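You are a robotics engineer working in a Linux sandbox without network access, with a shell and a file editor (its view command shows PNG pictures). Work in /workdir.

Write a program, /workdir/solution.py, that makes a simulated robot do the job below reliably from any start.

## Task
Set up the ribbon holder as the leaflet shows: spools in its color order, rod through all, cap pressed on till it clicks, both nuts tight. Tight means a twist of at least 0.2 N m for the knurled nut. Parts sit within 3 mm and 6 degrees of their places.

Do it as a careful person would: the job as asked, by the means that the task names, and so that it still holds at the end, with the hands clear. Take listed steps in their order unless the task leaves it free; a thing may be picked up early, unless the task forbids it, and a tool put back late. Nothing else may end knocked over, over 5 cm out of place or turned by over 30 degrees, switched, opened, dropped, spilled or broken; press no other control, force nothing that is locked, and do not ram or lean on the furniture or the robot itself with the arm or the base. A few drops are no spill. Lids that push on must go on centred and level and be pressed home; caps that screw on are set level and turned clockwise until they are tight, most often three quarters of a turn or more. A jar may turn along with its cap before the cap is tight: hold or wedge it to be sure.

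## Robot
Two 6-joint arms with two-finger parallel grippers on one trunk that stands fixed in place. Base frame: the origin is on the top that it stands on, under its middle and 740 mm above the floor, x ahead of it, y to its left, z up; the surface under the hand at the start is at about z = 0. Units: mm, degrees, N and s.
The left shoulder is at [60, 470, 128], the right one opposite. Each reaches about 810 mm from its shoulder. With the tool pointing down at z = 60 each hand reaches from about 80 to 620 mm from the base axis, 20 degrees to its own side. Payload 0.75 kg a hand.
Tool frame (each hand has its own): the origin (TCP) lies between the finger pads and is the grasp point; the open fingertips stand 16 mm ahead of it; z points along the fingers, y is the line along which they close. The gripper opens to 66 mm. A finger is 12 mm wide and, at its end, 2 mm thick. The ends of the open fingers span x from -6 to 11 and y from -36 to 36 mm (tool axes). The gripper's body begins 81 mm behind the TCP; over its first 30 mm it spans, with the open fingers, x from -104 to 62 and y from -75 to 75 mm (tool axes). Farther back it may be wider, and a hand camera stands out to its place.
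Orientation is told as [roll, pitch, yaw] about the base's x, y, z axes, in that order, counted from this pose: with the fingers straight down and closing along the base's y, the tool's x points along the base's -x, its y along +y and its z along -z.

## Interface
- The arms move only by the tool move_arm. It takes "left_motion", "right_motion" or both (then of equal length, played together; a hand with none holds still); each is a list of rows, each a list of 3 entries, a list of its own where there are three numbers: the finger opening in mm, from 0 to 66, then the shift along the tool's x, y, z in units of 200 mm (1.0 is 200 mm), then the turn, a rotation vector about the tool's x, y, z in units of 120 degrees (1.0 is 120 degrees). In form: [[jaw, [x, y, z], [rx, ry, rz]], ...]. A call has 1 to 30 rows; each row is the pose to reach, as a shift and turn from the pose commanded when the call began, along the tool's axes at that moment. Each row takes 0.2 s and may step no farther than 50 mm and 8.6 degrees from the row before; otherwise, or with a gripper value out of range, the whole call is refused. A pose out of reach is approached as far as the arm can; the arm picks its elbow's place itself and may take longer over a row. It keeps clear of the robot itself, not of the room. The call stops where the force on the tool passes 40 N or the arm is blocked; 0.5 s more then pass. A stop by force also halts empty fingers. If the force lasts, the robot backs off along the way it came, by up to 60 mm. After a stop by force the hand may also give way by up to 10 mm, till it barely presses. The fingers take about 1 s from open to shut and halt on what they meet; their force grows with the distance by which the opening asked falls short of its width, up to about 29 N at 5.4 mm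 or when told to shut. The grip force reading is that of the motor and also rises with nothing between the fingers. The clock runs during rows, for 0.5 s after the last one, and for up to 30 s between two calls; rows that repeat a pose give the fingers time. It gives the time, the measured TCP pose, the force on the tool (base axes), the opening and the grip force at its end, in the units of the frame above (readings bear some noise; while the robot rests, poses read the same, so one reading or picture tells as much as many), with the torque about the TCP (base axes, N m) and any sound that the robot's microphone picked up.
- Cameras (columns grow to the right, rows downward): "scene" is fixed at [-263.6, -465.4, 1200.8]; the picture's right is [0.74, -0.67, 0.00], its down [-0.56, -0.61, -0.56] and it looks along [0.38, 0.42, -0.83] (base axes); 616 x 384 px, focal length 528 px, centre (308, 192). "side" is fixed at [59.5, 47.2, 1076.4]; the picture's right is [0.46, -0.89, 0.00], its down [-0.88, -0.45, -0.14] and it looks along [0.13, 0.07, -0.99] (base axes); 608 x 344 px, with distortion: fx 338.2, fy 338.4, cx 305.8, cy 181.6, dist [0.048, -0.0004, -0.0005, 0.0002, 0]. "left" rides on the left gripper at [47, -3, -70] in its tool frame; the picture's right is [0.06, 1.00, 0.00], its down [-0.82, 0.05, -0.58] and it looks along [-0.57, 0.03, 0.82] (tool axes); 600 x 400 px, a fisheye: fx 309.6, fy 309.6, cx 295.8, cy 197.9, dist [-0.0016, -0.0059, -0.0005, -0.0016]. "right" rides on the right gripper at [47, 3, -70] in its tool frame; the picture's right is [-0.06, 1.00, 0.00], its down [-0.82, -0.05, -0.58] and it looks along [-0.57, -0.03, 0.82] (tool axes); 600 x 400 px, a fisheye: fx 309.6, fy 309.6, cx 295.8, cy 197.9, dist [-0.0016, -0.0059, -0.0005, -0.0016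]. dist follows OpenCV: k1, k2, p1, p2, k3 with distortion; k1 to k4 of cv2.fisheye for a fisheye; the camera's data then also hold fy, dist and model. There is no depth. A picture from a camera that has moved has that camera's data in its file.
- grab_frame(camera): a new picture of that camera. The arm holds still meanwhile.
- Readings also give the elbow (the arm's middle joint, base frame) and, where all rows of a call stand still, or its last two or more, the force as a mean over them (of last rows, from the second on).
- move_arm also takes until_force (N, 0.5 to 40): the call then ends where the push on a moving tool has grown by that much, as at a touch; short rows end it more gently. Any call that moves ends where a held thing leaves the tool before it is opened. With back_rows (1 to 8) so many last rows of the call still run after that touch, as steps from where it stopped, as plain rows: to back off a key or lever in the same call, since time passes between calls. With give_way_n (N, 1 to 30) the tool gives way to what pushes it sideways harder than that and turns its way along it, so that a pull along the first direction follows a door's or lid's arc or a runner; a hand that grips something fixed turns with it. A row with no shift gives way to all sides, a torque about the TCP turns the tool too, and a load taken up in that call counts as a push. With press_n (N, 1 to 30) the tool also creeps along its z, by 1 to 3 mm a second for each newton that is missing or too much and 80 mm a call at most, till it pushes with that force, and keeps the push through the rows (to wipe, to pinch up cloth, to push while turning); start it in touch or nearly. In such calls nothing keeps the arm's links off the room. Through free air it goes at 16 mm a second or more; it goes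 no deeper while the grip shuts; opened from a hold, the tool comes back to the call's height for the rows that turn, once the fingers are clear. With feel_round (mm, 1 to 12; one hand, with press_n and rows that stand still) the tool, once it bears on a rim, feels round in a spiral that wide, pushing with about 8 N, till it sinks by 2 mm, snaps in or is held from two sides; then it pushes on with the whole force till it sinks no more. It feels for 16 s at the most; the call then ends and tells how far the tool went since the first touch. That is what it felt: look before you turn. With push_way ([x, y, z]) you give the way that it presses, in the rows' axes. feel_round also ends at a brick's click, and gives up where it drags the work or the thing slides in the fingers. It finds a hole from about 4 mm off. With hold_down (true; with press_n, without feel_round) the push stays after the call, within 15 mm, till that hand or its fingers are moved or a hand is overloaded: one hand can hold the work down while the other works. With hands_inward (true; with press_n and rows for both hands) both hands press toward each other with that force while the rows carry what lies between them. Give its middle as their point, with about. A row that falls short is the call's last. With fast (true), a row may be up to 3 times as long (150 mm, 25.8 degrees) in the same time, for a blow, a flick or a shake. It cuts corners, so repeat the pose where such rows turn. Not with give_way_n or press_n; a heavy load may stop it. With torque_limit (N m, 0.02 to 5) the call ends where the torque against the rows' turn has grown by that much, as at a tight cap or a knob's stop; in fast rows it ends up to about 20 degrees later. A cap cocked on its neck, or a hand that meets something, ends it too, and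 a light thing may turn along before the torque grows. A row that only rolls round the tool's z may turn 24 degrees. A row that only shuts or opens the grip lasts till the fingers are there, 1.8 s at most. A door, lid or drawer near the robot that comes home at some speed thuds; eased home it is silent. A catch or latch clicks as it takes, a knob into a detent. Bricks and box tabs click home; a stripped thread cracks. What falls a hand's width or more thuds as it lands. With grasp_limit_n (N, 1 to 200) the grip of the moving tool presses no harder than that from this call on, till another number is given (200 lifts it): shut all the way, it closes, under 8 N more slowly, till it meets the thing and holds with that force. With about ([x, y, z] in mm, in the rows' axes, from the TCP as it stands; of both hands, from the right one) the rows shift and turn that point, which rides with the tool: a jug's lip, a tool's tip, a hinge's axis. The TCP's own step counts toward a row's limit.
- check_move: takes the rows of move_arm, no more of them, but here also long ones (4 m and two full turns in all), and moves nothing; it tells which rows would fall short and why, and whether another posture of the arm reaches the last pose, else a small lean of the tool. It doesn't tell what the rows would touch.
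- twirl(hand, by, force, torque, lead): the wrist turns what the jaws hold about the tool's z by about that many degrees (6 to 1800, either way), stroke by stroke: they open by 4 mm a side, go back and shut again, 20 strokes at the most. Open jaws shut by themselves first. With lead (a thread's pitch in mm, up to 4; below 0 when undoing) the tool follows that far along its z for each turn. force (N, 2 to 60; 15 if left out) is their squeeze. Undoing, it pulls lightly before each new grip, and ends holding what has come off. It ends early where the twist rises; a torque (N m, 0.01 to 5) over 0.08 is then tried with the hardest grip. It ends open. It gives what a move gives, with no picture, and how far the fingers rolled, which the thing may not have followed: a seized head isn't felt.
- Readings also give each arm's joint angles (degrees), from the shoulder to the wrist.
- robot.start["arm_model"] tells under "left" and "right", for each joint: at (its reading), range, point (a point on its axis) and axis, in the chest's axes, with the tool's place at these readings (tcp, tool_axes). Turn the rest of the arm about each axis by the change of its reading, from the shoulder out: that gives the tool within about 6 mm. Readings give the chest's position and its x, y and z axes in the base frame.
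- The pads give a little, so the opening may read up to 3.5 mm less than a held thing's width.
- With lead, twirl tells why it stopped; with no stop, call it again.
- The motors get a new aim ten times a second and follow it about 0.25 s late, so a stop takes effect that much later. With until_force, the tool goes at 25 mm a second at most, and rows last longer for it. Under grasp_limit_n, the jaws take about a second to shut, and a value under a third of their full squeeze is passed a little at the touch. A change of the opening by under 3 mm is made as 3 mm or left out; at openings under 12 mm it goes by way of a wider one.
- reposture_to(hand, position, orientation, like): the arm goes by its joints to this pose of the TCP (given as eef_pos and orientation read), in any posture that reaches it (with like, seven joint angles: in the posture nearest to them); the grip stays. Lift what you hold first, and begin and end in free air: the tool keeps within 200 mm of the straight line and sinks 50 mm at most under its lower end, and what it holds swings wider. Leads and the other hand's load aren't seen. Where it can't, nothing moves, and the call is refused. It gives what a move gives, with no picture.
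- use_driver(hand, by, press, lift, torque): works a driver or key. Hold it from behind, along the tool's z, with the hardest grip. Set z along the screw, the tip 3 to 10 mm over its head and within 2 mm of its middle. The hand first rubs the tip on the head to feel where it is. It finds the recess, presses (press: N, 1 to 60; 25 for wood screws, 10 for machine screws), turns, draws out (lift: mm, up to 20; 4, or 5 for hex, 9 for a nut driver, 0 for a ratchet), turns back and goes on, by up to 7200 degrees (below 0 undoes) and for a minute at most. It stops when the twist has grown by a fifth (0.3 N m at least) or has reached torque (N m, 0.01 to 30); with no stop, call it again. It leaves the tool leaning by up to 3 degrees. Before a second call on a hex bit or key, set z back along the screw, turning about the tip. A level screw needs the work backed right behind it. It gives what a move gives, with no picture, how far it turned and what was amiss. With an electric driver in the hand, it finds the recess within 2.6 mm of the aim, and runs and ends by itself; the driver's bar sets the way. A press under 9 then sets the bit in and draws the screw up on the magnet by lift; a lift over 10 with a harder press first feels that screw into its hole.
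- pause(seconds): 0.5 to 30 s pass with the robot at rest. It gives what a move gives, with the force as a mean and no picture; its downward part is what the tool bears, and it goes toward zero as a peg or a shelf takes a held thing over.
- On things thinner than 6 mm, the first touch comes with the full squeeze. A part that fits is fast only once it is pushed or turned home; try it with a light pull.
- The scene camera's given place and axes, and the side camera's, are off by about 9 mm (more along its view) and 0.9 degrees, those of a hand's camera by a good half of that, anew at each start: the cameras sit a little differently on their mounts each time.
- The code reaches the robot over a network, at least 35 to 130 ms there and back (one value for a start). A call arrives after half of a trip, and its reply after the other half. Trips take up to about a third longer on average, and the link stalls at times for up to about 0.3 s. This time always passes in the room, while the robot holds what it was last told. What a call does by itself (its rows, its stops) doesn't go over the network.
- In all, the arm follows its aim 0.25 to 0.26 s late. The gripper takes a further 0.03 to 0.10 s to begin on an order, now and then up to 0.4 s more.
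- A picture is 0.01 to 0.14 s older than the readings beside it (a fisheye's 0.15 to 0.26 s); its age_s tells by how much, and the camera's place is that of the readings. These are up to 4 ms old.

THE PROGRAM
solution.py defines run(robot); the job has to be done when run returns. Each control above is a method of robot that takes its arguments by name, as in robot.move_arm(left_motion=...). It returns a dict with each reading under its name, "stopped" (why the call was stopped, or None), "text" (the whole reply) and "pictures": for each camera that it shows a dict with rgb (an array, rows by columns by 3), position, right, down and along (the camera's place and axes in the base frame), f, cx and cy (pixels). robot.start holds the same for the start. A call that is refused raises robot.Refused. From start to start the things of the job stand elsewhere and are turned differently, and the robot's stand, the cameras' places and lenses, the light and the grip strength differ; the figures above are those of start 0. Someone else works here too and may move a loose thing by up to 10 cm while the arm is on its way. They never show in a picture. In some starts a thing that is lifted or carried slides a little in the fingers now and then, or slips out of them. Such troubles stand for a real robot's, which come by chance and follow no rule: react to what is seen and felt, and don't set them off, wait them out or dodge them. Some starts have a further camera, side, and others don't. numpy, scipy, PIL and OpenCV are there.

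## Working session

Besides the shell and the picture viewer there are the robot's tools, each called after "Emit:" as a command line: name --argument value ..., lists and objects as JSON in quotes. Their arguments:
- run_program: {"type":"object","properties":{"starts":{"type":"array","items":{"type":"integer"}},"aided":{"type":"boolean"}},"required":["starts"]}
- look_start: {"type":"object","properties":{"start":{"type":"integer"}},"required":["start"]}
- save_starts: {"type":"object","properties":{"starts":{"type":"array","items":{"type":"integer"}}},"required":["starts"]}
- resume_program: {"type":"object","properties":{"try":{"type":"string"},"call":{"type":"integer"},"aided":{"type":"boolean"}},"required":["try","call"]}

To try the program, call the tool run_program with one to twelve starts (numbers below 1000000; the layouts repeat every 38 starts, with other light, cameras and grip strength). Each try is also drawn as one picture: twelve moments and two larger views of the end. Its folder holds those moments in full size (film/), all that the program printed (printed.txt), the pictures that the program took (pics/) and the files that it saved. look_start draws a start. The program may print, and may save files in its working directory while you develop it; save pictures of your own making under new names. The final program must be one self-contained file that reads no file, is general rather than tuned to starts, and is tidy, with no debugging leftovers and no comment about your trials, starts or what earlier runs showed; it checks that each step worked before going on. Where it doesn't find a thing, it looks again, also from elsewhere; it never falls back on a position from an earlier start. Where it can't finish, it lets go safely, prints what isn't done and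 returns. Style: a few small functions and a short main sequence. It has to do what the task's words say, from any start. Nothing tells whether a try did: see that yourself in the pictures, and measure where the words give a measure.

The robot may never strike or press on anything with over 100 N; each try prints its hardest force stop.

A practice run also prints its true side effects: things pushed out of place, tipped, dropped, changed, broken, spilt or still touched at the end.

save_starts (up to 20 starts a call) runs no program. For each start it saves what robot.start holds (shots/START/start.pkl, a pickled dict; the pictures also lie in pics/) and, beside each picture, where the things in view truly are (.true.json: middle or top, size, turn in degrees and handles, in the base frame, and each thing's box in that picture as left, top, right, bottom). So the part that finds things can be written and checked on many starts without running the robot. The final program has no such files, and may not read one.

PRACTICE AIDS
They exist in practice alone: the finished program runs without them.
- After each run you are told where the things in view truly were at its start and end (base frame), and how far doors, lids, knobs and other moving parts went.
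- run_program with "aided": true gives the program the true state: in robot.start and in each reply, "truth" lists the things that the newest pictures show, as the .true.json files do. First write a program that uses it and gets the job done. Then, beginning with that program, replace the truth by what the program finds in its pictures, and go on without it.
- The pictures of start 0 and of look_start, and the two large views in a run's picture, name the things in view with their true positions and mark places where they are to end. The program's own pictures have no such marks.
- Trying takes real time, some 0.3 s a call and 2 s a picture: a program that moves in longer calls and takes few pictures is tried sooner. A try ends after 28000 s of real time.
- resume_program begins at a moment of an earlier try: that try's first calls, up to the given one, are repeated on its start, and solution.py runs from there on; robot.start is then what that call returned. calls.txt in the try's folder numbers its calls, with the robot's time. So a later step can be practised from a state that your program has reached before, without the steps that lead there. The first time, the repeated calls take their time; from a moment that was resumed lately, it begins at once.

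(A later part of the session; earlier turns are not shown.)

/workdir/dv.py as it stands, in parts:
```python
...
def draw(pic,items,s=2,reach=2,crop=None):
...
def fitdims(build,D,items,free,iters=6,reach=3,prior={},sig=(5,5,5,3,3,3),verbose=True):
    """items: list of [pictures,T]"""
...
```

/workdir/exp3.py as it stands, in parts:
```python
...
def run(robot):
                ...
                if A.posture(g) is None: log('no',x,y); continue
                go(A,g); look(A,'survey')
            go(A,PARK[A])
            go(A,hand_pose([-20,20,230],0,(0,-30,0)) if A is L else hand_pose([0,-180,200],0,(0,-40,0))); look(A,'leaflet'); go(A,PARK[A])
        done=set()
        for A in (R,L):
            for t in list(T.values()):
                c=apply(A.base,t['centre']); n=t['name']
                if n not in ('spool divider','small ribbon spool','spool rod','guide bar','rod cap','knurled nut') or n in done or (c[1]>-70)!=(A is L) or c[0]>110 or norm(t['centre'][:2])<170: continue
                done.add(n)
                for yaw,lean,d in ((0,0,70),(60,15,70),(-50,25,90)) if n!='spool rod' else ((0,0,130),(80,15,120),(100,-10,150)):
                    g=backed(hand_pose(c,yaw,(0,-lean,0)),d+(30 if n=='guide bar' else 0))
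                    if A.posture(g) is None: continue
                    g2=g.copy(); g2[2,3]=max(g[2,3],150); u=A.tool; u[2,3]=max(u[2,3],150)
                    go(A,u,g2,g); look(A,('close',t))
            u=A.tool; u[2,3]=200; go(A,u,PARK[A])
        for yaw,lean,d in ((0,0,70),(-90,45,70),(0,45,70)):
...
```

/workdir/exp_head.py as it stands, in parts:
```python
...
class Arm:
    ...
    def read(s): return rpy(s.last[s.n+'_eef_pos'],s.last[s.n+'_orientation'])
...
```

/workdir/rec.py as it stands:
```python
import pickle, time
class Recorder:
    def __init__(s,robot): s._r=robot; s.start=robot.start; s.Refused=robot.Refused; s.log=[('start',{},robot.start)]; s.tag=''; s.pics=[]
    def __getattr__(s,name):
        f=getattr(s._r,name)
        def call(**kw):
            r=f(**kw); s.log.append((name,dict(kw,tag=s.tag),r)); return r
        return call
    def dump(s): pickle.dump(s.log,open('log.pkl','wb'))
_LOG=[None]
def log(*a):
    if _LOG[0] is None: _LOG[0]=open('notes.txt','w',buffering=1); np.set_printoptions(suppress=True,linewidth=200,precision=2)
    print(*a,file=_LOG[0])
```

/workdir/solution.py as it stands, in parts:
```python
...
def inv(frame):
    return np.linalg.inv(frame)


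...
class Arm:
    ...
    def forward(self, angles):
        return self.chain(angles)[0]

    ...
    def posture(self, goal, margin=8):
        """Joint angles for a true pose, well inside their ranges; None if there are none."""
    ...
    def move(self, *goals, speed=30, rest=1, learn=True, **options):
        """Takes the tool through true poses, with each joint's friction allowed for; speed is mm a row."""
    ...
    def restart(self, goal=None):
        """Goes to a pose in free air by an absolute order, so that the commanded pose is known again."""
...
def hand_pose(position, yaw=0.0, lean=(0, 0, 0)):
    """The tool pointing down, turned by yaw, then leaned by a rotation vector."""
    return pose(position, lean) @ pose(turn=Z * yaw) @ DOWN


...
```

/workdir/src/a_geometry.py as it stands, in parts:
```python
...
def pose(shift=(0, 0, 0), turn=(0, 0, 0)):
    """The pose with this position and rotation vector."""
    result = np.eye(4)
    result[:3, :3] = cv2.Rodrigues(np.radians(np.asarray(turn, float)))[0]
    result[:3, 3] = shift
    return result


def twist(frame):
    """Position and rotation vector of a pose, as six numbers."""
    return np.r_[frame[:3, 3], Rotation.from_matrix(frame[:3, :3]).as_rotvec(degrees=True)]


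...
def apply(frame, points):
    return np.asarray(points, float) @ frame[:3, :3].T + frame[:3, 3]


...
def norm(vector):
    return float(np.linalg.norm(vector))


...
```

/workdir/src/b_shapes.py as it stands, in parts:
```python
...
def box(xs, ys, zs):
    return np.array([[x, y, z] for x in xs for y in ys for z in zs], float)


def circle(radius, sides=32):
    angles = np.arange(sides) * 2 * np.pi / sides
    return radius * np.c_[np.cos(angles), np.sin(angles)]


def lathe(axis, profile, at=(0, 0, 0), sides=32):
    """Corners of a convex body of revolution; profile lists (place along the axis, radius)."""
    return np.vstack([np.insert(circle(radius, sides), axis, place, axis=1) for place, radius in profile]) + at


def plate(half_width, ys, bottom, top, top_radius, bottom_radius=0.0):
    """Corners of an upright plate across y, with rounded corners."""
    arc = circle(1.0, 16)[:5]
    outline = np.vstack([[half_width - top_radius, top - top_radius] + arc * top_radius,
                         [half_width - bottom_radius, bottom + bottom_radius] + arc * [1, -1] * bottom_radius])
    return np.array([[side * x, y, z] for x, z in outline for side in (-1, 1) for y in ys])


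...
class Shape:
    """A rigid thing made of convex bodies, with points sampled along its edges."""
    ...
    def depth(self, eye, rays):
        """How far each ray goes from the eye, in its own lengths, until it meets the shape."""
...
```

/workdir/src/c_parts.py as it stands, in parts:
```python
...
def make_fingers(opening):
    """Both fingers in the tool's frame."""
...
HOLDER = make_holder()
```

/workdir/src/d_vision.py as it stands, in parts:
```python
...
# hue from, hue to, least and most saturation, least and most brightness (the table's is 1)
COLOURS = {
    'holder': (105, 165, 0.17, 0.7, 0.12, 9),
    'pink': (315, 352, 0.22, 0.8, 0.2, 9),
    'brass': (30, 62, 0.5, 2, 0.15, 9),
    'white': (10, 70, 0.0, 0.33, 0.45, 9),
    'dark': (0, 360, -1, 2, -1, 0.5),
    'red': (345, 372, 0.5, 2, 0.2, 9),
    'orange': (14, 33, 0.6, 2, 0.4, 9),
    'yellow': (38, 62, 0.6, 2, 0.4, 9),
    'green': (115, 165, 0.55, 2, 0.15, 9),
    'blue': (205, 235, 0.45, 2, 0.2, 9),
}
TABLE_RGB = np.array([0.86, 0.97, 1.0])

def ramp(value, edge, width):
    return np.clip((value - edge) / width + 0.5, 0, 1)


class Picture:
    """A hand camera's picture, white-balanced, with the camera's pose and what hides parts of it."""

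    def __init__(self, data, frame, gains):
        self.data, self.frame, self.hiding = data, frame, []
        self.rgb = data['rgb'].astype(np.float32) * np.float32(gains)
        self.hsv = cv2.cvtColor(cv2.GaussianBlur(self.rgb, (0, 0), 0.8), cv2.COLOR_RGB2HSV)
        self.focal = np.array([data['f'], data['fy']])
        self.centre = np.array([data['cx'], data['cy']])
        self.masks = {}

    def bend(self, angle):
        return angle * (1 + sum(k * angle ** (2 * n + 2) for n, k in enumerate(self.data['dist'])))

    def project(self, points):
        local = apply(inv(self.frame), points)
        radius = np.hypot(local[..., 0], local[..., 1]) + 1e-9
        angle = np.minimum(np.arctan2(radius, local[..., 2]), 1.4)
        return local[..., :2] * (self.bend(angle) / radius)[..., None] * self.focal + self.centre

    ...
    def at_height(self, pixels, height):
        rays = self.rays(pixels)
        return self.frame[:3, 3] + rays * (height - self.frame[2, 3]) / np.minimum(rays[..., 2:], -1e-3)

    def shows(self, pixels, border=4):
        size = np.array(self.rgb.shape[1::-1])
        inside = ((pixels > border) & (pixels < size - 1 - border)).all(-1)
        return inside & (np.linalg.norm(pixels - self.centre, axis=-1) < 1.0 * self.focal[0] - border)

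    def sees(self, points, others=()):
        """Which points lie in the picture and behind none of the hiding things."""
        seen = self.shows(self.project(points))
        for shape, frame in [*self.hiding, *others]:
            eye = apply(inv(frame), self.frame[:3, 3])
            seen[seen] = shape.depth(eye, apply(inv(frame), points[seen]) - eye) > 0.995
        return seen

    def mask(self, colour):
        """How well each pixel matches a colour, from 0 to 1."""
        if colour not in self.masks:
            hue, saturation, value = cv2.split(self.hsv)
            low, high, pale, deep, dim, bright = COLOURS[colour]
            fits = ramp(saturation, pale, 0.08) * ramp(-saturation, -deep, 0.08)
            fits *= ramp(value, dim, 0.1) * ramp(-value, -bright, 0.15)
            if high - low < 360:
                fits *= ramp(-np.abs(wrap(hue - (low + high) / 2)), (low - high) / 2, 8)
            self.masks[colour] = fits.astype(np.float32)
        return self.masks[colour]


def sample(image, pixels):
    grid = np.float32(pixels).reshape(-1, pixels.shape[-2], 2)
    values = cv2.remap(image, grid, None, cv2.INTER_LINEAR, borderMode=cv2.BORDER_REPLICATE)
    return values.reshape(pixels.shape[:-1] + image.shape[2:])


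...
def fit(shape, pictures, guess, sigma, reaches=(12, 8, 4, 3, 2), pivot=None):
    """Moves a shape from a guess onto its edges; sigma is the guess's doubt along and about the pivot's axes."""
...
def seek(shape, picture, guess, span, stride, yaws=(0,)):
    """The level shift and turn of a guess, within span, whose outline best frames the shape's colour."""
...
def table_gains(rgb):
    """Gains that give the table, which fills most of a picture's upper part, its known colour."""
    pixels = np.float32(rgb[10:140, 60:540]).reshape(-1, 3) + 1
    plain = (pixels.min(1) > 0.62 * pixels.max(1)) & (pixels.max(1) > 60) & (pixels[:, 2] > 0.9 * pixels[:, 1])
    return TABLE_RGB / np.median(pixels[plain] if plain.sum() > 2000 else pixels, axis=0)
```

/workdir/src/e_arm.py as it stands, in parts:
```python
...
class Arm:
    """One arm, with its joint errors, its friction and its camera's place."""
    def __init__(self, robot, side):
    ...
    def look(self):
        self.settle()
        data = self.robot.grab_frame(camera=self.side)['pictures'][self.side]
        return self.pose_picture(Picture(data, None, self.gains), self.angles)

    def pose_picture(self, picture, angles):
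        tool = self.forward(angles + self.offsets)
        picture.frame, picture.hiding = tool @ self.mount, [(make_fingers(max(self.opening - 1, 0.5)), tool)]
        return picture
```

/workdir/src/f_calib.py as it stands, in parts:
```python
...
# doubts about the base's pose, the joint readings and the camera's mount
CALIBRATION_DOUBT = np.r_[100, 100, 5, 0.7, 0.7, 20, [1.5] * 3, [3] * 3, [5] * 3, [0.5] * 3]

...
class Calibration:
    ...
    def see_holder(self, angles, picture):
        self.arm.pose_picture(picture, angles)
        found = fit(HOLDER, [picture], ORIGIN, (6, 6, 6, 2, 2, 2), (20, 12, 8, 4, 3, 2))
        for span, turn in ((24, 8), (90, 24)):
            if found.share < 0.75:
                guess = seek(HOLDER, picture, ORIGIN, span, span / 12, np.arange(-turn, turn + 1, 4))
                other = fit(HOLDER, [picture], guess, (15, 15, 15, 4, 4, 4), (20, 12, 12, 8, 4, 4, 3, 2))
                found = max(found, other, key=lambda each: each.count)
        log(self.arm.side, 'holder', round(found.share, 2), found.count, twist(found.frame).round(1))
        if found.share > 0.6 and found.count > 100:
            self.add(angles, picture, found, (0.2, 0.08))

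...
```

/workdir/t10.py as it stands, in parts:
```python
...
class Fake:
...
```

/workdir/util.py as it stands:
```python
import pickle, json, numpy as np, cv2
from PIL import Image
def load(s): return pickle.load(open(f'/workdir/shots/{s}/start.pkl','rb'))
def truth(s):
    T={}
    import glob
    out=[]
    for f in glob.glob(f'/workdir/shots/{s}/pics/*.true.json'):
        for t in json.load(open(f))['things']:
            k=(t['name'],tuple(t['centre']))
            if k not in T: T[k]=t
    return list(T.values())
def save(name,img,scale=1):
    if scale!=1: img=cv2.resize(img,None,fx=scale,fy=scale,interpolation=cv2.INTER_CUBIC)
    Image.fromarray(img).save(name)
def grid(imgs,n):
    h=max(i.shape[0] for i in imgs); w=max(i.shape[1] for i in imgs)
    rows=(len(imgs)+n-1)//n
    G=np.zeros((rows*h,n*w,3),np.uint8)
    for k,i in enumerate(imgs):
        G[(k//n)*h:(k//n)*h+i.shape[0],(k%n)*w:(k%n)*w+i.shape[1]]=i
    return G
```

```bash
cd /workdir && cat > t17.py <<'E'
from t10 import *
H=[]
for s in range(38):
    st=load(s); best=None
    for h in ('left','right'):
        a=Arm(Fake(st),h); a.base=np.eye(4); p=a.pose_picture(Picture(st['pictures'][h],None,a.gains),a.angles)
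        m=(p.mask('holder')>.5).astype(np.uint8); m=cv2.morphologyEx(m,cv2.MORPH_OPEN,np.ones((5,5)))
        n,lab,stt,cen=cv2.connectedComponentsWithStats(m)
        if n<2: continue
        k=1+stt[1:,4].argmax(); c=p.at_height(cen[k],20); 
        g=seek(HOLDER,p,pose((c[0]+20,c[1],0)),110,7,np.arange(-12,13,4)); f=fit(HOLDER,[p],g,(15,15,15,4,4,4),(20,12,12,8,4,4,3,2))
        if best is None or f.count>best.count: best=f
    print(s,twist(best.frame)[[0,1,5]].round(),round(best.share,2),best.count,np.round(st['left_eef_pos']),np.round(st['right_eef_pos']))
E
python3 t17.py; sed -n 125,140p runs/008_start2/calls.txt
```

```text
0 [350. 107.   1.] 0.96 603 [327. 315. 236.] [290.  -8. 236.]
1 [358. 126.   1.] 0.98 352 [381. 394. 276.] [ 396. -470.  205.]
2 [356. 106.  -1.] 0.9 548 [320. 270. 302.] [347. -71. 233.]
3 [319.  88.  -2.] 0.94 454 [324. 370. 305.] [ 396. -471.  204.]
4 [329.  94.  -3.] 0.93 542 [316. 275. 298.] [346. -76. 234.]
5 [339.  89.  -2.] 0.92 578 [305. 287. 334.] [290. -14. 233.]
6 [337. 158.  -0.] 0.92 622 [316. 275. 320.] [290.  -8. 233.]
7 [355.  87.   1.] 0.88 579 [332. 256. 285.] [351. -51. 234.]
8 [363. 109.   2.] 0.93 699 [294. 298. 314.] [ 396. -470.  205.]
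9 [351. 109.  -5.] 0.87 503 [337. 249. 270.] [349. -59. 233.]
10 [341. 103.   0.] 0.93 613 [294. 199. 288.] [ 337. -109.  235.]
11 [334. 194.   1.] 0.88 532 [305. 360. 294.] [ 396. -470.  205.]
12 [359.  92.   3.] 0.84 563 [297. 193. 265.] [275. -94. 287.]
13 [333.  76.  -1.] 0.91 579 [302. 290. 339.] [ 396. -470.  205.]
14 [341. 107.   0.] 0.9 521 [296. 195. 305.] [349. -66. 234.]
15 [320.  88.  -3.] 0.93 627 [290. 302. 298.] [352. -39. 233.]
16 [363. 106.   0.] 0.9 525 [272. 228. 331.] [289. -18. 233.]
17 [355. 110.  -0.] 0.79 386 [375. 347. 263.] [290. -15. 234.]
18 [340. 135.   0.] 0.77 528 [293. 200. 276.] [287. -43. 266.]
19 [350. 127.   4.] 0.85 490 [298. 192. 284.] [346. -80. 234.]
20 [312. 178.  -5.] 0.91 267 [359. 435. 264.] [ 396. -470.  204.]
21 [326. 103.   1.] 0.91 622 [274. 316. 352.] [ 396. -470.  204.]
22 [349.  96.   0.] 0.86 567 [301. 188. 268.] [341. -97. 234.]
23 [357. 114.  -0.] 0.91 603 [312. 280. 331.] [290. -12. 233.]
24 [356. 119.  -2.] 0.91 522 [377. 404. 301.] [351. -50. 233.]
25 [339. 114.   5.] 0.92 474 [419. 314. 236.] [290. -16. 234.]
26 [346. 108.  -1.] 0.96 504 [334. 251. 236.] [286. -49. 271.]
27 [340. 115.   2.] 0.93 514 [279. 219. 330.] [ 396. -470.  204.]
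28 [351. 107.   2.] 0.93 510 [333. 254. 236.] [353. -40. 236.]
29 [348. 103.   1.] 0.93 575 [313. 278. 318.] [352. -45. 233.]
30 [346. 103.  -3.] 0.91 572 [322. 267. 236.] [290. -16. 234.]
31 [332. 125.  -1.] 0.93 529 [327. 261. 284.] [289. -25. 234.]
32 [343. 107.  -0.] 0.8 466 [343. 240. 236.] [285. -56. 271.]
33 [327.  90.   1.] 0.92 607 [286. 209. 293.] [284. -61. 279.]
34 [324. 110.   5.] 0.88 428 [426. 415. 235.] [351. -50. 234.]
35 [378. 100.  -3.] 0.87 573 [322. 147. 265.] [341. -95. 234.]
36 [372.  88.   1.] 0.89 417 [382. 288. 236.] [292.  -3. 217.]
37 [348.  97.   0.] 0.93 632 [277. 314. 311.] [ 396. -470.  204.]
125 203.3 s move_arm
126 204.5 s pause
127 204.6 s grab_frame
128 208.6 s move_arm
129 209.4 s reposture_to
130 210.6 s pause
131 210.7 s grab_frame
132 212.2 s move_arm
133 213.1 s reposture_to
134 214.3 s pause
135 214.4 s grab_frame
136 218.3 s move_arm
137 219.5 s pause
138 219.6 s grab_frame
139 223.7 s move_arm
140 224.9 s pause
```

```bash
cd /workdir && python3 - <<'E'
s=open('src/d_vision.py').read()
s=s.replace("TABLE_RGB = np.array([0.86, 0.97, 1.0])","TABLE_RGB = np.array([0.92, 0.98, 1.0])")
s=s.replace('''        self.rgb = data['rgb'].astype(np.float32) * np.float32(gains)
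''','''        self.rgb = data['rgb'].astype(np.float32) * np.float32(gains)
        shades = self.rgb[::3, ::3].reshape(-1, 3) / TABLE_RGB
        table = shades[(np.ptp(shades, axis=1) < 0.07 * shades[:, 1]) & (shades[:, 1] > 0.45), 1]
        if len(table) > 1500:
            self.rgb /= np.median(table)
''')
open('src/d_vision.py','w').write(s)
E
cat > ds.py <<'E'
from dv import *
np.set_printoptions(suppress=True,linewidth=200,precision=2)
def dataset(run):
    D=pickle.load(open(f'/workdir/runs/{run}/pics.pkl','rb')); st=load(int(run.split('start')[1]))
    G={h:table_gains(st['pictures'][h]['rgb']) for h in ('left','right')}
    for p in D['pics']:
        q=Picture(p['data'],p['frame'],G[p['cam']]); q.hiding=[(make_fingers(65),p['tool'])]; p['pic']=q
    return D
RUNS=['008_start%d'%s for s in (2,7,15,24,11,30)]
E
cat > t18.py <<'E'
from ds import *
from collections import defaultdict
S=defaultdict(list); ims=[]
for run in RUNS:
    D=dataset(run); sp=sorted([t for t in D['truth'] if t['name']=='small ribbon spool'],key=lambda t:-t['centre'][1])
    for p in D['pics']:
        q=p['pic']; B=D['base'][p['cam']]
        for t in D['truth']:
            n=t['name']; c=apply(B,t['centre']); c[2]=t['foot_top_z'][1]
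            if n=='small ribbon spool': n=['orange','green','blue','red','yellow'][sp.index(t)] if len(sp)==5 else n
            elif n not in('knurled nut','rod cap','guide bar','divider block','leaflet'): continue
            if n=='leaflet': c[2]=133
            if n=='knurled nut': c[0]+=7
            if not q.sees(c[None])[0] or norm(c-q.frame[:3,3])>400: continue
            S[n].append(sample(q.hsv,q.project(c[None])[None])[0,0])
        c=np.array([[-65,0,10.]])
        if q.sees(c)[0]: S['holder'].append(sample(q.hsv,q.project(c)[None])[0,0])
    for p in D['pics']:
        if p['tag'][0]=='close' and p['tag'][1]['name'] in ('spool divider','spool rod'):
            key=(run,p['tag'][1]['name'])
            if key not in S:
                S[key]=None; q=p['pic']; ims.append(np.clip(q.rgb[:200,100:500]*170,0,255).astype(np.uint8)); ims.append(np.repeat((q.mask('white')[:200,100:500]*255).astype(np.uint8)[...,None],3,2))
for n,v in S.items():
    if v: v=np.array(v); v[:,0]=(v[:,0]+20)%360-20; print(n,len(v),np.percentile(v,[10,25,50,75,90],axis=0).T.tolist().__repr__()[:0],*np.percentile(v,[10,25,50,75,90],axis=0).T)
save('v/a.png',grid(ims,4))
E
sed -i "s/'white': (10, 70, 0.0, 0.33, 0.45, 9)/'white': (5, 80, 0.03, 0.38, 0.45, 9)/" src/d_vision.py; python3 t18.py
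```

```text
orange 27  [20.35 20.66 21.77 23.23 24.57] [0.17 0.39 0.69 0.77 0.81] [0.83 1.   1.19 1.28 1.4 ]
divider block 35  [29.93 30.26 31.17 33.73 36.35] [0.13 0.15 0.42 0.49 0.5 ] [0.51 0.54 0.64 0.88 1.22]
holder 57  [128.03 132.23 134.77 136.2  138.74] [0.19 0.22 0.23 0.24 0.25] [0.91 0.94 1.03 1.09 1.15]
rod cap 66  [ 29.71  36.92  49.55 190.67 197.56] [0.03 0.05 0.06 0.08 0.1 ] [0.3  0.33 0.38 0.56 0.99]
knurled nut 108  [ 38.91  39.35  40.14 161.97 197.21] [0.09 0.1  0.56 0.76 0.79] [0.74 0.8  0.86 0.95 1.04]
guide bar 64  [-19.19 -18.34 -17.02 218.86 336.46] [0.1  0.29 0.4  0.41 0.42] [0.7  0.91 1.15 1.25 1.37]
leaflet 22  [ 29.78  32.77  36.16  69.67 113.14] [0.07 0.07 0.08 0.1  0.11] [1.12 1.22 1.37 1.46 1.57]
red 36  [1.23 1.71 2.05 2.51 3.52] [0.48 0.55 0.68 0.72 0.73] [0.91 0.96 1.03 1.1  1.13]
yellow 31  [40.61 41.   42.45 43.86 45.59] [0.47 0.57 0.65 0.73 0.77] [1.18 1.2  1.27 1.32 1.36]
green 27  [123.16 129.71 132.23 134.05 134.61] [0.13 0.35 0.52 0.57 0.58] [0.71 0.74 0.78 0.85 0.94]
blue 32  [216.59 217.03 218.04 219.17 220.4 ] [0.4  0.52 0.63 0.66 0.68] [0.79 0.85 0.9  1.   1.04]
```

View /workdir/v/a.png

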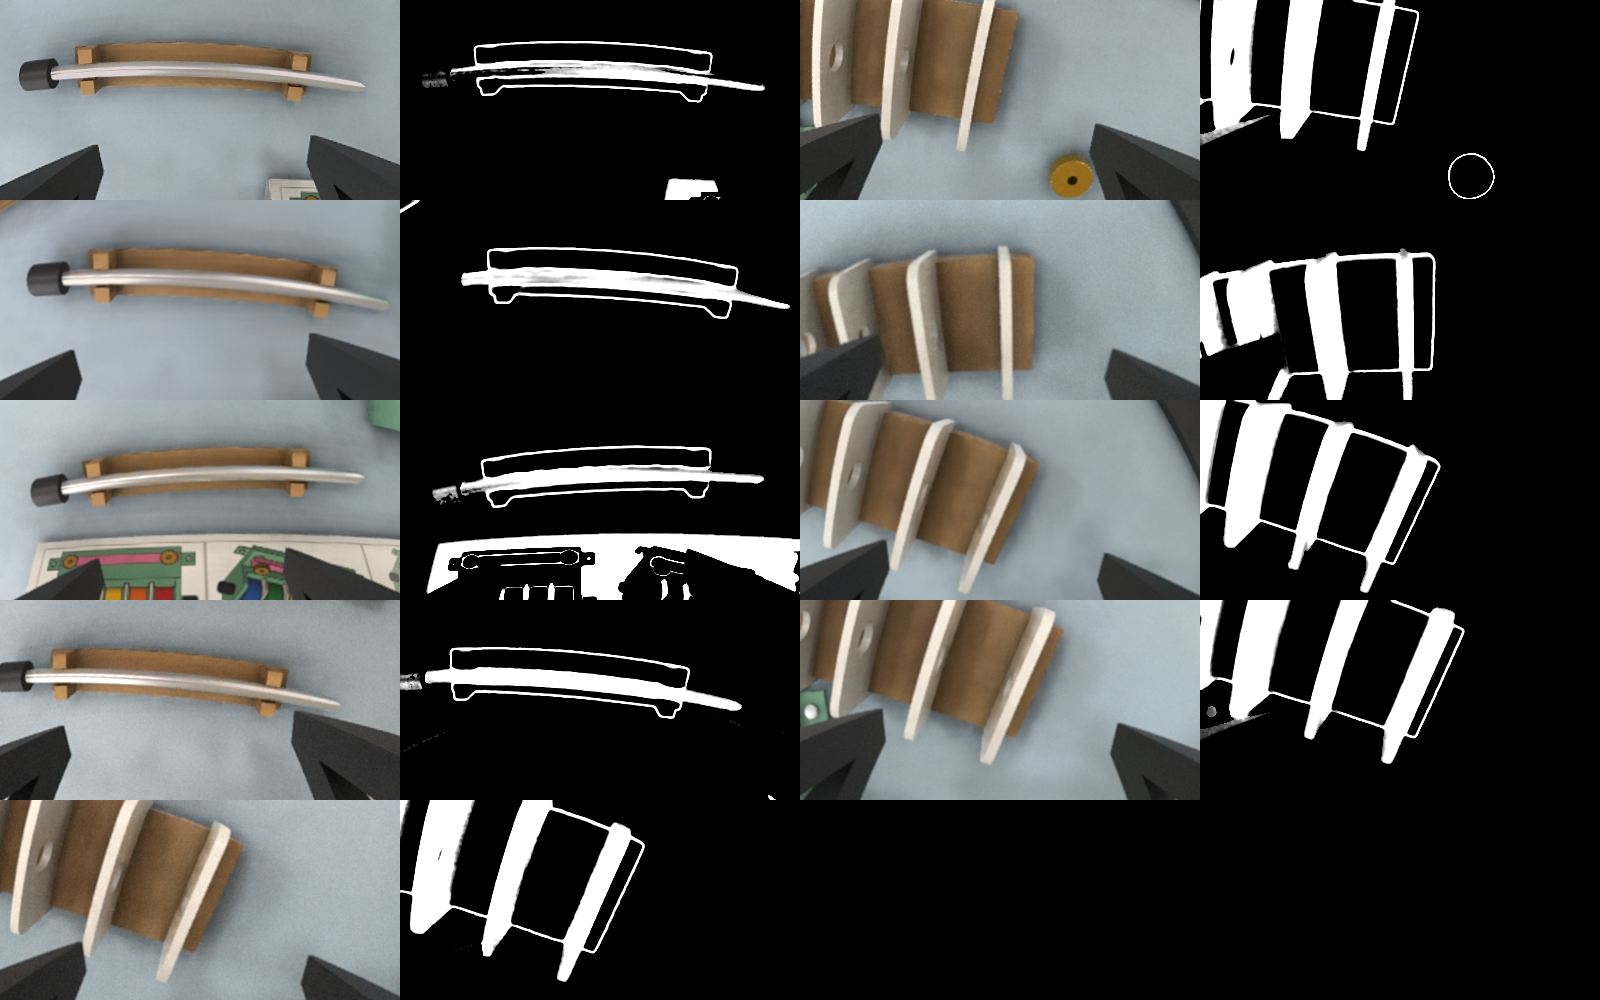

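```bash
cd /workdir && cat > exp5.py <<'E'
def run(robot):
    L=Arm(robot,'left'); R=Arm(robot,'right'); L.base=np.eye(4); R.base=np.eye(4); log(L.limits)
    R.restart(hand_pose([280,-300,250])); L.restart(hand_pose([300,300,230]))
    def check(A,g):
        t=twist(inv(A.forward(A.command))@g)
        r=robot.check_move(**{A.side+'_motion':[[66.,(t[:3]/200).tolist(),(t[3:]/120).tolist()]]})
        return r
    log({k:v for k,v in check(L,hand_pose([214,336,96],60,(0,-15,0))).items() if k!='truth'})
    import time
    for A,x,y,z in ((L,214,336,40),(L,158,368,40),(L,170,420,40),(L,250,438,40),(L,35,241,20),(L,90,110,20),(R,112,20,40),(R,100,-50,40),(R,171,-317,40),(R,140,-350,40)):
        t=time.time(); out=[]
        for yaw in (-135,-90,-45,0,45,90,135,180):
            g=hand_pose([x,y,z],yaw); q=A.posture(g,3)
            if q is None: out.append('none'); continue
            out.append(check(A,g)['text'].replace('\n',' ')[:110])
        log(A.side,x,y,A.posture(hand_pose([x,y,z],0),3),round(time.time()-t,1)); [log('    ',o) for o in out]
    L.move(hand_pose([214,336,150],60,(0,-15,0)),hand_pose([214,336,96],60,(0,-15,0))); log({k:v for k,v in L.reply.items() if k not in('truth','pictures')}, L.reply.keys(), L.reply['pictures'].keys())
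E
cat src/[a-f]_*.py rec.py exp5.py > solution.py; python3 -c "import solution"
```

```text
(no output)
```

Emit:
run_program --starts '[2]' --aided true

```text
start 2: the program ran to its end; ended at 16 s after 78 calls; force stops 0; side effects: none; picture: runs/009_start2/film.png
truly, at the start (base frame, mm): spool divider middle [223.0, 330.0, 27.0], turned -98.0 degrees; spool divider middle [218.0, 296.0, 27.0], turned -98.0 degrees; spool divider middle [213.0, 262.0, 27.0], turned -98.0 degrees; spool divider middle [208.0, 229.0, 27.0], turned -98.0 degrees; small ribbon spool middle [162.0, -263.0, 33.0], turned -171.0 degrees; small ribbon spool middle [137.0, -100.0, 33.0], turned -171.0 degrees; small ribbon spool middle [171.0, -317.0, 33.0], turned -171.0 degrees; small ribbon spool middle [145.0, -154.0, 33.0], turned -171.0 degrees; small ribbon spool middle [154.0, -209.0, 33.0], turned -171.0 degrees; spool rod middle [382.0, -214.0, 22.0], turned 175.0 degrees; guide bar middle [420.0, 71.0, 6.0], turned 78.0 degrees; rod cap middle [447.0, 261.0, 11.0], turned -171.0 degrees; knurled nut middle [474.0, 390.0, 7.0], turned -97.0 degrees; knurled nut middle [288.0, 389.0, 7.0], turned -45.0 degrees; rod rest middle [383.0, -216.0, 12.0], turned -95.0 degrees; leaflet middle [593.0, 44.0, 133.0], turned -95.0 degrees
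truly, at the end (base frame, mm): spool divider middle [223.0, 330.0, 27.0], turned -98.0 degrees; spool divider middle [218.0, 296.0, 27.0], turned -98.0 degrees; spool divider middle [213.0, 262.0, 27.0], turned -98.0 degrees; spool divider middle [208.0, 229.0, 27.0], turned -98.0 degrees; small ribbon spool middle [162.0, -263.0, 33.0], turned -171.0 degrees; small ribbon spool middle [137.0, -100.0, 33.0], turned -171.0 degrees; small ribbon spool middle [171.0, -317.0, 33.0], turned -171.0 degrees; small ribbon spool middle [145.0, -154.0, 33.0], turned -171.0 degrees; small ribbon spool middle [154.0, -209.0, 33.0], turned -171.0 degrees; spool rod middle [382.0, -214.0, 22.0], turned 175.0 degrees; guide bar middle [420.0, 71.0, 6.0], turned 78.0 degrees; rod cap middle [447.0, 261.0, 11.0], turned -171.0 degrees; knurled nut middle [474.0, 390.0, 7.0], turned -97.0 degrees; knurled nut middle [288.0, 389.0, 7.0], turned -45.0 degrees; divider block middle [215.0, 279.0, 8.0], turned -98.0 degrees; rod rest middle [383.0, -216.0, 12.0], turned -95.0 degrees
```

```bash
cd /workdir && uniq -c runs/009_start2/notes.txt | cut -c1-1800
```

```text
      1 [[-175. -104.    2. -175. -105. -175.]
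      1  [ 175.   70.  178.  175.  126.  175.]]
      1 {'stopped': None, 'text': 'every row is in reach', 'every row is in reach': '', 'pictures': {}}
      1 left 214 336 [ 40.99 -15.99 146.04   0.05  49.98  40.92] 1.0
      6      every row is in reach
      1      none
      1      every row is in reach
      1 left 158 368 [ 46.09 -30.43 156.61   0.05  53.85  46.02] 1.2
      1      left hand would fall short: row 1 (row 1: the arm would meet the robot's body; short by 40.0 mm and 22.0 degre
      1      left hand would fall short: row 1 (row 1: the arm would meet the robot's body; short by 19.0 mm and 7.0 degree
      1      every row is in reach
      1      left hand would fall short: row 1 (row 1: the arm would meet the robot's body; short by 31.0 mm and 0.0 degree
      1      left hand would fall short: row 1 (row 1: the arm would meet the robot's body; short by 38.0 mm and 7.0 degree
      1      left hand would fall short: row 1 (row 1: the arm would meet the robot's body; short by 36.0 mm and 13.0 degre
      1      none
      1      left hand would fall short: row 1 (row 1: the arm would meet the robot's body; short by 40.0 mm and 30.0 degre
      1 left 170 420 [ 24.41 -36.23 159.7    0.03  56.57  24.35] 1.5
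      1      left hand would fall short: row 1 (row 1: the arm would meet the robot's body; short by 60.0 mm and 31.0 degre
      1      left hand would fall short: row 1 (row 1: the arm would meet the robot's body; short by 52.0 mm and 18.0 degre
      1      left hand would fall short: row 1 (row 1: the arm would meet the robot's body; short by 24.0 mm and 4.0 degree
      1      left hand would fall short: row 1 (row 1: the arm would meet the robot's body; short by 31.0 mm and 0.0 degree
      1      left hand would fall short: row 1 (row 1: the arm would meet the robot's body; short by 58.0 mm and 11.0 degre
      1      left hand would fall short: row 1 (row 1: the arm would meet the robot's body; short by 59.0 mm and 20.0 degre
      1      left hand would fall short: row 1 (row 1: the arm would meet the robot's body; short by 47.0 mm and 25.0 degre
      1      left hand would fall short: row 1 (row 1: the arm would meet the robot's body; short by 58.0 mm and 40.0 degre
      1 left 250 438 [  9.55 -18.34 148.08   0.02  50.31   9.51] 1.1
      8      every row is in reach
      1 left 35 241 [ 96.17  -7.57 142.94   0.07  44.63  96.08] 1.0
      5      every row is in reach
      1      none
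      1      left hand would fall short: row 1 (row 1: joint 6 at its end (1 is at the shoulder); short by 94.0 mm and 37.0
      1      every row is in reach
      1 left 90 110 [ 85.2   13.19 115.31   0.06  51.5   85.12] 1.0
      5      every row is in reach
      1      none
      1      left hand would fall short: row 1 (row 1: joint 6 at its end (1 is at the shoulder); short by 89.0 mm and 34.0
      1      every row is in reach
      1 right 112 20 [83.92 32.86 78.22  0.05 68.92 83.86] 1.0
      1      right hand would fall short: row 1 (row 1: joint 6 at its end (1 is at the shoulder); short by 111.0 mm and 36
      1      none
      6      every row is in reach
      1 right 100 -50 [84.53 20.55 99.06  0.06 60.39 84.46] 1.0
      1      right hand would fall short: row 1 (row 1: joint 6 at its end (1 is at the shoulder); short by 98.0 mm and 36.
      1      none
      6      every row is in reach
      1 right 171 -317 [ 53.98 -19.13 148.71   0.05  50.44  53.91] 1.3
      1      right hand would fall short: row 1 (row 1: joint 6 at its end (1 is at the shoulder); short by 20.0 mm and 11.
      7      every row is in reach
      1 right 140 -350 [ 56.23 -29.7  156.17   0.05  53.56  56.16] 1.3
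      1      right hand would fall short: row 1 (row 1: joint 6 at its end (1 is at the shoulder); short by 22.0 mm and 11.
      1      right hand would fall short: row 1 (row 1: the arm would meet the robot's body; short by 12.0 mm and 4.0 degre
      1      right hand would fall short: row 1 (row 1: the arm would meet the robot's body; short by 41.0 mm and 7.0 degre
      1      right hand would fall short: row 1 (row 1: the arm would meet the robot's body; short by 39.0 mm and 0.0 degre
      1      every row is in reach
      1      right hand would fall short: row 1 (row 1: the arm would meet the robot's body; short by 7.0 mm and 2.0 degree
      1      right hand would fall short: row 1 (row 1: the arm would meet the robot's body; short by 35.0 mm and 19.0 degr
      1      right hand would fall short: row 1 (row 1: the arm would meet the robot's body; short by 38.0 mm and 26.0 degr
      1 {'stopped': None, 'text': "clock: 15.6\nleft_eef_pos: [213.3, 339.0, 94.0]\nleft_orientation: [-12.1, -7.9, 60.8]\nleft_force: [1.1, 0.7, 4.3]\nleft_ft_torque: [0.15, 0.12, 0.04]\nleft_opening: 65.9\nleft_grip_force: 0.0\nleft_joint angles: [52.2, -30.6, 0.0, 146.1, -14.1, 57.0, 119.1]\nleft_elbow: [-1.9, 550.0, 416.9]\nright_eef_pos: [280.7, -298.8, 242.8]\nright_orientation: [-0.7, 0.9, -0.2]\nright_force: [2.8, 3.3, 0.3]\nright_ft_torque: [-0.04, 0.03, 0.02]\nright_opening: 65.9\nright_grip_force: 0.2\nright_joint angles: [37.8, -14.3, 0.0, 102.6, 0.0, 93.0, 38.0]\nright_elbow: [46.9, -480.0, 433.2]\nleft joints allow a turn about the tool's z of: [290.0, -50.0]\nchest position: [-0.1, -0.0, 128.0]\nchest axes: [[1.0, 0.0, 0.0], [0.0, 1.0, 0.0], [0.0, 0.0, 1.0]]", 'clock': 15.6, 'left_eef_pos': [213.3, 339.0, 94.0], 'left_orientation': [-12.1, -7.9, 60.8], 'left_force': [1.1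, 0.7, 4.3], 'left_ft_torque': [0.15, 0.12, 0.04], 'left_opening': 65.9, 'left_grip_force': 0.0, 'left_joint angles': [52.2, -30.6, 0.0, 146.1, -14.1, 57.0, 119.1], 'left_elbow': [-1.9, 550.0, 416.9], 'right_eef_pos': [280.7, -298.8, 242.8], 'right_orientation': [-0.7, 0.9, -0.2], 'right_force': [2.8, 3.3, 0.3], 'right_ft_torque': [-0.04, 0.03, 0.02], 'right_opening': 65.9, 'right_grip_force': 0.2, 'right_joint angles': [37.8, -14.3, 0.0, 102.6, 0.0, 93.0, 38.0], 'right_elbow': [46.9, -480.0, 433.2], "left joints allow a turn about the tool's z of": [290.0, -50.0], 'chest position': [-0.1, -0.0, 128.0], 'chest axes': [[1.0, 0.0, 0.0], [0.0, 1.0, 0.0], [0.0, 0.0, 1.0]]} dict_keys(['stopped', 'text', 'clock', 'left_eef_pos', 'left_orientation', 'left_force', 'left_ft_torque', 'left_opening', 'left_grip_force', 'left_joint angles', 'left_elbow', 'right_eef_pos', 'right_orientation', 'right_fo
```

```bash
cd /workdir && python3 - <<'E'
s=open('src/d_vision.py').read()
s=s[:s.index("COLOURS = {")]+'''COLOURS = {
    'holder': (105, 165, 0.12, 0.6, 0.12, 9),
    'pink': (320, 355, 0.2, 0.7, 0.2, 9),
    'brass': (33, 52, 0.58, 2, 0.15, 1.3),
    'white': (5, 80, 0.025, 0.38, 0.45, 9),
    'dark': (0, 360, -1, 0.3, -1, 0.53),
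    'red': (348, 372, 0.4, 2, 0.2, 9),
    'orange': (13, 28, 0.58, 2, 0.5, 9),
    'yellow': (35, 58, 0.5, 2, 0.5, 9),
    'green': (115, 160, 0.42, 2, 0.15, 9),
    'blue': (203, 235, 0.36, 2, 0.2, 9),
}
'''+s[s.index("TABLE_RGB ="):]
s=s.replace('''    def __init__(self, data, frame, gains):
        self.data, self.frame, self.hiding = data, frame, []
''','''    def __init__(self, data, frame, gains):
        self.data, self.frame, self.hiding = data, frame, []
''')
s=s.replace('''        self.masks = {}

''','''        self.masks = {}
        self.clear = np.zeros(self.rgb.shape[:2], np.float32)
        cv2.circle(self.clear, tuple(self.centre.astype(int).tolist()), int(self.focal[0]) - 4, 1.0, -1)
        cv2.rectangle(self.clear, (0, 0), (self.clear.shape[1] - 1, self.clear.shape[0] - 1), 0.0, 7)

''',1)
a=s.index("    def shows(self"); b=s.index("    def sees(self")
s=s[:a]+'''    def covered(self, shape, frame):
        """Which pixels a shape covers."""
        rows, columns = self.clear.shape
        rays = self.rays(np.mgrid[1.5:columns:4, 1.5:rows:4].T.reshape(-1, 2)) @ frame[:3, :3]
        hit = np.isfinite(shape.depth(apply(inv(frame), self.frame[:3, 3]), rays))
        return cv2.dilate(cv2.resize(np.float32(hit).reshape(-1, columns // 4), (columns, rows)), None, iterations=2)

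    def shows(self, pixels):
        return sample(self.clear, pixels) > 0.6

'''+s[b:]
s=s.replace('''        if colour not in self.masks:
            hue,''','''        if ' ' in colour:
            return np.maximum(*[self.mask(each) for each in colour.split()])
        if colour not in self.masks:
            hue,''')
s=s.replace('''    grid = np.float32(pixels).reshape(-1, pixels.shape[-2], 2)
''','''    if pixels.size == 0:
        return np.zeros(pixels.shape[:-1] + image.shape[2:], np.float32)
    grid = np.float32(pixels).reshape(-1, pixels.shape[-2], 2)
''')
s=s.replace("fits = ramp(saturation, pale, 0.08) * ramp(-saturation, -deep, 0.08)","fits = ramp(saturation, pale, 0.02 + 0.2 * abs(pale)) * ramp(-saturation, -deep, 0.08)")
open('src/d_vision.py','w').write(s)
s=open('src/e_arm.py').read()
a=s.index("        return self.pose_picture(Picture")
s=s[:a]+'''        return self.picture(data)

    def picture(self, data):
        """A picture of this hand's camera, with the fingers masked."""
        picture = Picture(data, self.tool @ self.mount, self.gains)
        picture.clear *= 1 - picture.covered(make_fingers(max(self.opening, 0.5)), self.tool)
        return picture
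'''
open('src/e_arm.py','w').write(s)
s=open('src/f_calib.py').read()
s=s.replace("self.arm.pose_picture(picture, angles)","picture.frame = self.arm.forward(angles + self.arm.offsets) @ self.arm.mount")
s=s.replace("[1.5] * 3, [3] * 3","[0.6] * 3, [3] * 3")
open('src/f_calib.py','w').write(s)
s=open('ds.py').read()
s=s.replace("q.hiding=[(make_fingers(65),p['tool'])]","q.clear*=1-q.covered(FING,p['tool'])").replace("def dataset","FING=make_fingers(65.9)\ndef dataset")
open('ds.py','w').write(s)
E
cat > t19.py <<'E'
from ds import *
from t15 import divider,cap,nut,bar
def spool(D,c='red'): return Shape(c,[lathe(1,[(-D['w'],D['r2']),(-D['w2'],D['r']),(D['w2'],D['r']),(D['w'],D['r2'])],sides=48)],[(1,s,(0,s*D['w'],0),D['h']) for s in (-1,1)])
def rod(D): return Shape('dark white',[lathe(1,[(-D['l'],D['R']-D['c']),(D['c']-D['l'],D['R']),(0,D['R'])]),lathe(1,[(-1,D['r']),(D['L']-D['t'],D['r']),(D['L'],D['r2'])],sides=24)],step=2)
def divider2(D): return Shape('white',[plate(D['w'],(-D['t'],D['t']),D['bot'],D['top'],D['r'],D['r2'])],[(1,s,(0,s*D['t'],0),D['h']) for s in (-1,1)],blank=[box((-31,31),(s*2.6,s*17),(-34,-17)) for s in (-1,1)],step=1.5)
def spool2(D): return Shape('red',[lathe(1,[(-D['w'],D['r']),(D['w'],D['r'])],sides=48)],[(1,s,(0,s*D['w'],0),D['h']) for s in (-1,1)],blank=[box((-30,30),(-27,27),(-33,-18))])
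DD=[dataset(r) for r in RUNS]; ims=[]
import sys
for name,build,dims,free,org,dy in (('spool divider',divider2,dict(w=34.5,t=2,bot=-29,top=15,r=6,r2=3,h=6),'w t top r h',(0,0,7),90),
      ('small ribbon spool',spool2,dict(w=13,r=27,h=12),'w r h',(0,0,0),0),
      ('spool rod',rod,dict(l=24,R=11,c=1.5,r=4.5,L=218,t=6,r2=2),'l R c r L t r2',(0,-97,0),180),
      ('rod cap',cap,dict(r=11,l=24,c=1.5,c0=.3,h=5),'r l c h',(0,-12,0),180),
      ('knurled nut',nut,dict(t=6.5,r=13.5,h=3),'t r h',(0,0,0),0),
      ('guide bar',bar,dict(w=9,l=97,t=5.5,y=82,h=3.6),'w l t y h',(0,0,0),90)):
    items=[]
    for D in DD:
        P=[p for p in D['pics'] if p['tag'][0]=='close' and p['tag'][1]['name']==name]
        if not P: continue
        ps=[p['pic'] for p in P]; t=P[0]['tag'][1]
        if name=='small ribbon spool' and sorted([u['centre'][1] for u in D['truth'] if u['name']==name])[1]!=t['centre'][1]: continue
        T=D['base'][P[0]['cam']]@pose(t['centre'],Z*(t['yaw']+dy))@pose(org)
        S=build(dims); T=seek(S,ps[0],T,12,1.5,(-3,-1.5,0,1.5,3)); f=fit(S,ps,T,(5,5,5,3,3,5),(12,8,4,3,2)); print(name,len(ps),(f.frame@inv(pose(org)))[2,3].round(1),round(f.share,2),end='; '); items.append([ps,f.frame])
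    print(); dims=fitdims(build,dims,items,free.split())
    print('   z',[round((i[1]@inv(pose(org)))[2,3],1) for i in items])
    for p in items[-1][0]:
        c=p.project(items[-1][1][:3,3]); x=int(np.clip(c[0]-100,0,400)); y=int(np.clip(c[1]-50,0,300))
        ims.append(draw(p,[(build(dims),items[-1][1])],2.6,crop=(x,y,x+200,y+100)))
save('v/a.png',grid(ims,3))
E
sed -i 's/^DD=\[pickle.*$//' t15.py; python3 t19.py
```

```text
spool divider 3 27.0 0.97; spool divider 3 26.7 0.75; spool divider 3 22.5 0.93; spool divider 3 25.1 0.94; spool divider 3 26.2 0.92; 
{'w': 34.59, 't': 2.14, 'bot': -29, 'top': 15.9, 'r': 7.55, 'r2': 3, 'h': 7.23} share 0.954 rms 0.224 last step 0.011
   z [np.float64(25.3), np.float64(25.8), np.float64(22.4), np.float64(24.4), np.float64(25.0)]
small ribbon spool 3 33.2 0.71; small ribbon spool 3 32.7 0.78; small ribbon spool 3 31.4 0.65; small ribbon spool 3 31.9 0.61; small ribbon spool 3 32.2 0.8; small ribbon spool 3 32.1 0.75; 
{'w': 12.75, 'r': 27.08, 'h': 11.8} share 0.766 rms 0.412 last step 0.01
   z [np.float64(33.2), np.float64(33.1), np.float64(31.4), np.float64(32.2), np.float64(32.5), np.float64(32.1)]
spool rod 3 21.7 0.77; spool rod 3 22.3 0.7; spool rod 3 20.8 0.76; spool rod 3 21.1 0.72; 
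{'l': 22.55, 'R': 10.73, 'c': 0.95, 'r': 4.87, 'L': 218.9, 't': 9.66, 'r2': 2.42} share 0.805 rms 0.368 last step 0.534
   z [np.float64(21.5), np.float64(21.3), np.float64(19.9), np.float64(21.2)]
rod cap 3 11.7 0.47; rod cap 3 10.2 0.54; rod cap 3 9.4 0.52; rod cap 3 11.6 0.52; 
{'r': 11.52, 'l': 22.81, 'c': 0.23, 'c0': 0.3, 'h': 5.58} share 0.644 rms 0.447 last step 0.105
   z [np.float64(10.4), np.float64(9.8), np.float64(9.8), np.float64(10.6)]
knurled nut 3 4.7 0.78; knurled nut 3 4.3 0.68; knurled nut 3 5.1 0.71; knurled nut 3 3.5 0.7; knurled nut 3 4.2 0.71; 
{'t': 4.29, 'r': 13.23, 'h': 3.11} share 0.817 rms 0.329 last step 0.042
   z [np.float64(7.2), np.float64(6.8), np.float64(7.6), np.float64(6.0), np.float64(6.7)]
guide bar 3 2.7 0.68; guide bar 3 3.9 0.99; guide bar 3 4.0 0.91; guide bar 3 3.9 0.96; guide bar 3 4.2 0.99; 
{'w': 8.94, 'l': 97.13, 't': 5.38, 'y': 82.26, 'h': 3.56} share 0.911 rms 0.191 last step 0.001
   z [np.float64(2.7), np.float64(4.0), np.float64(4.1), np.float64(3.8), np.float64(4.3)]
```

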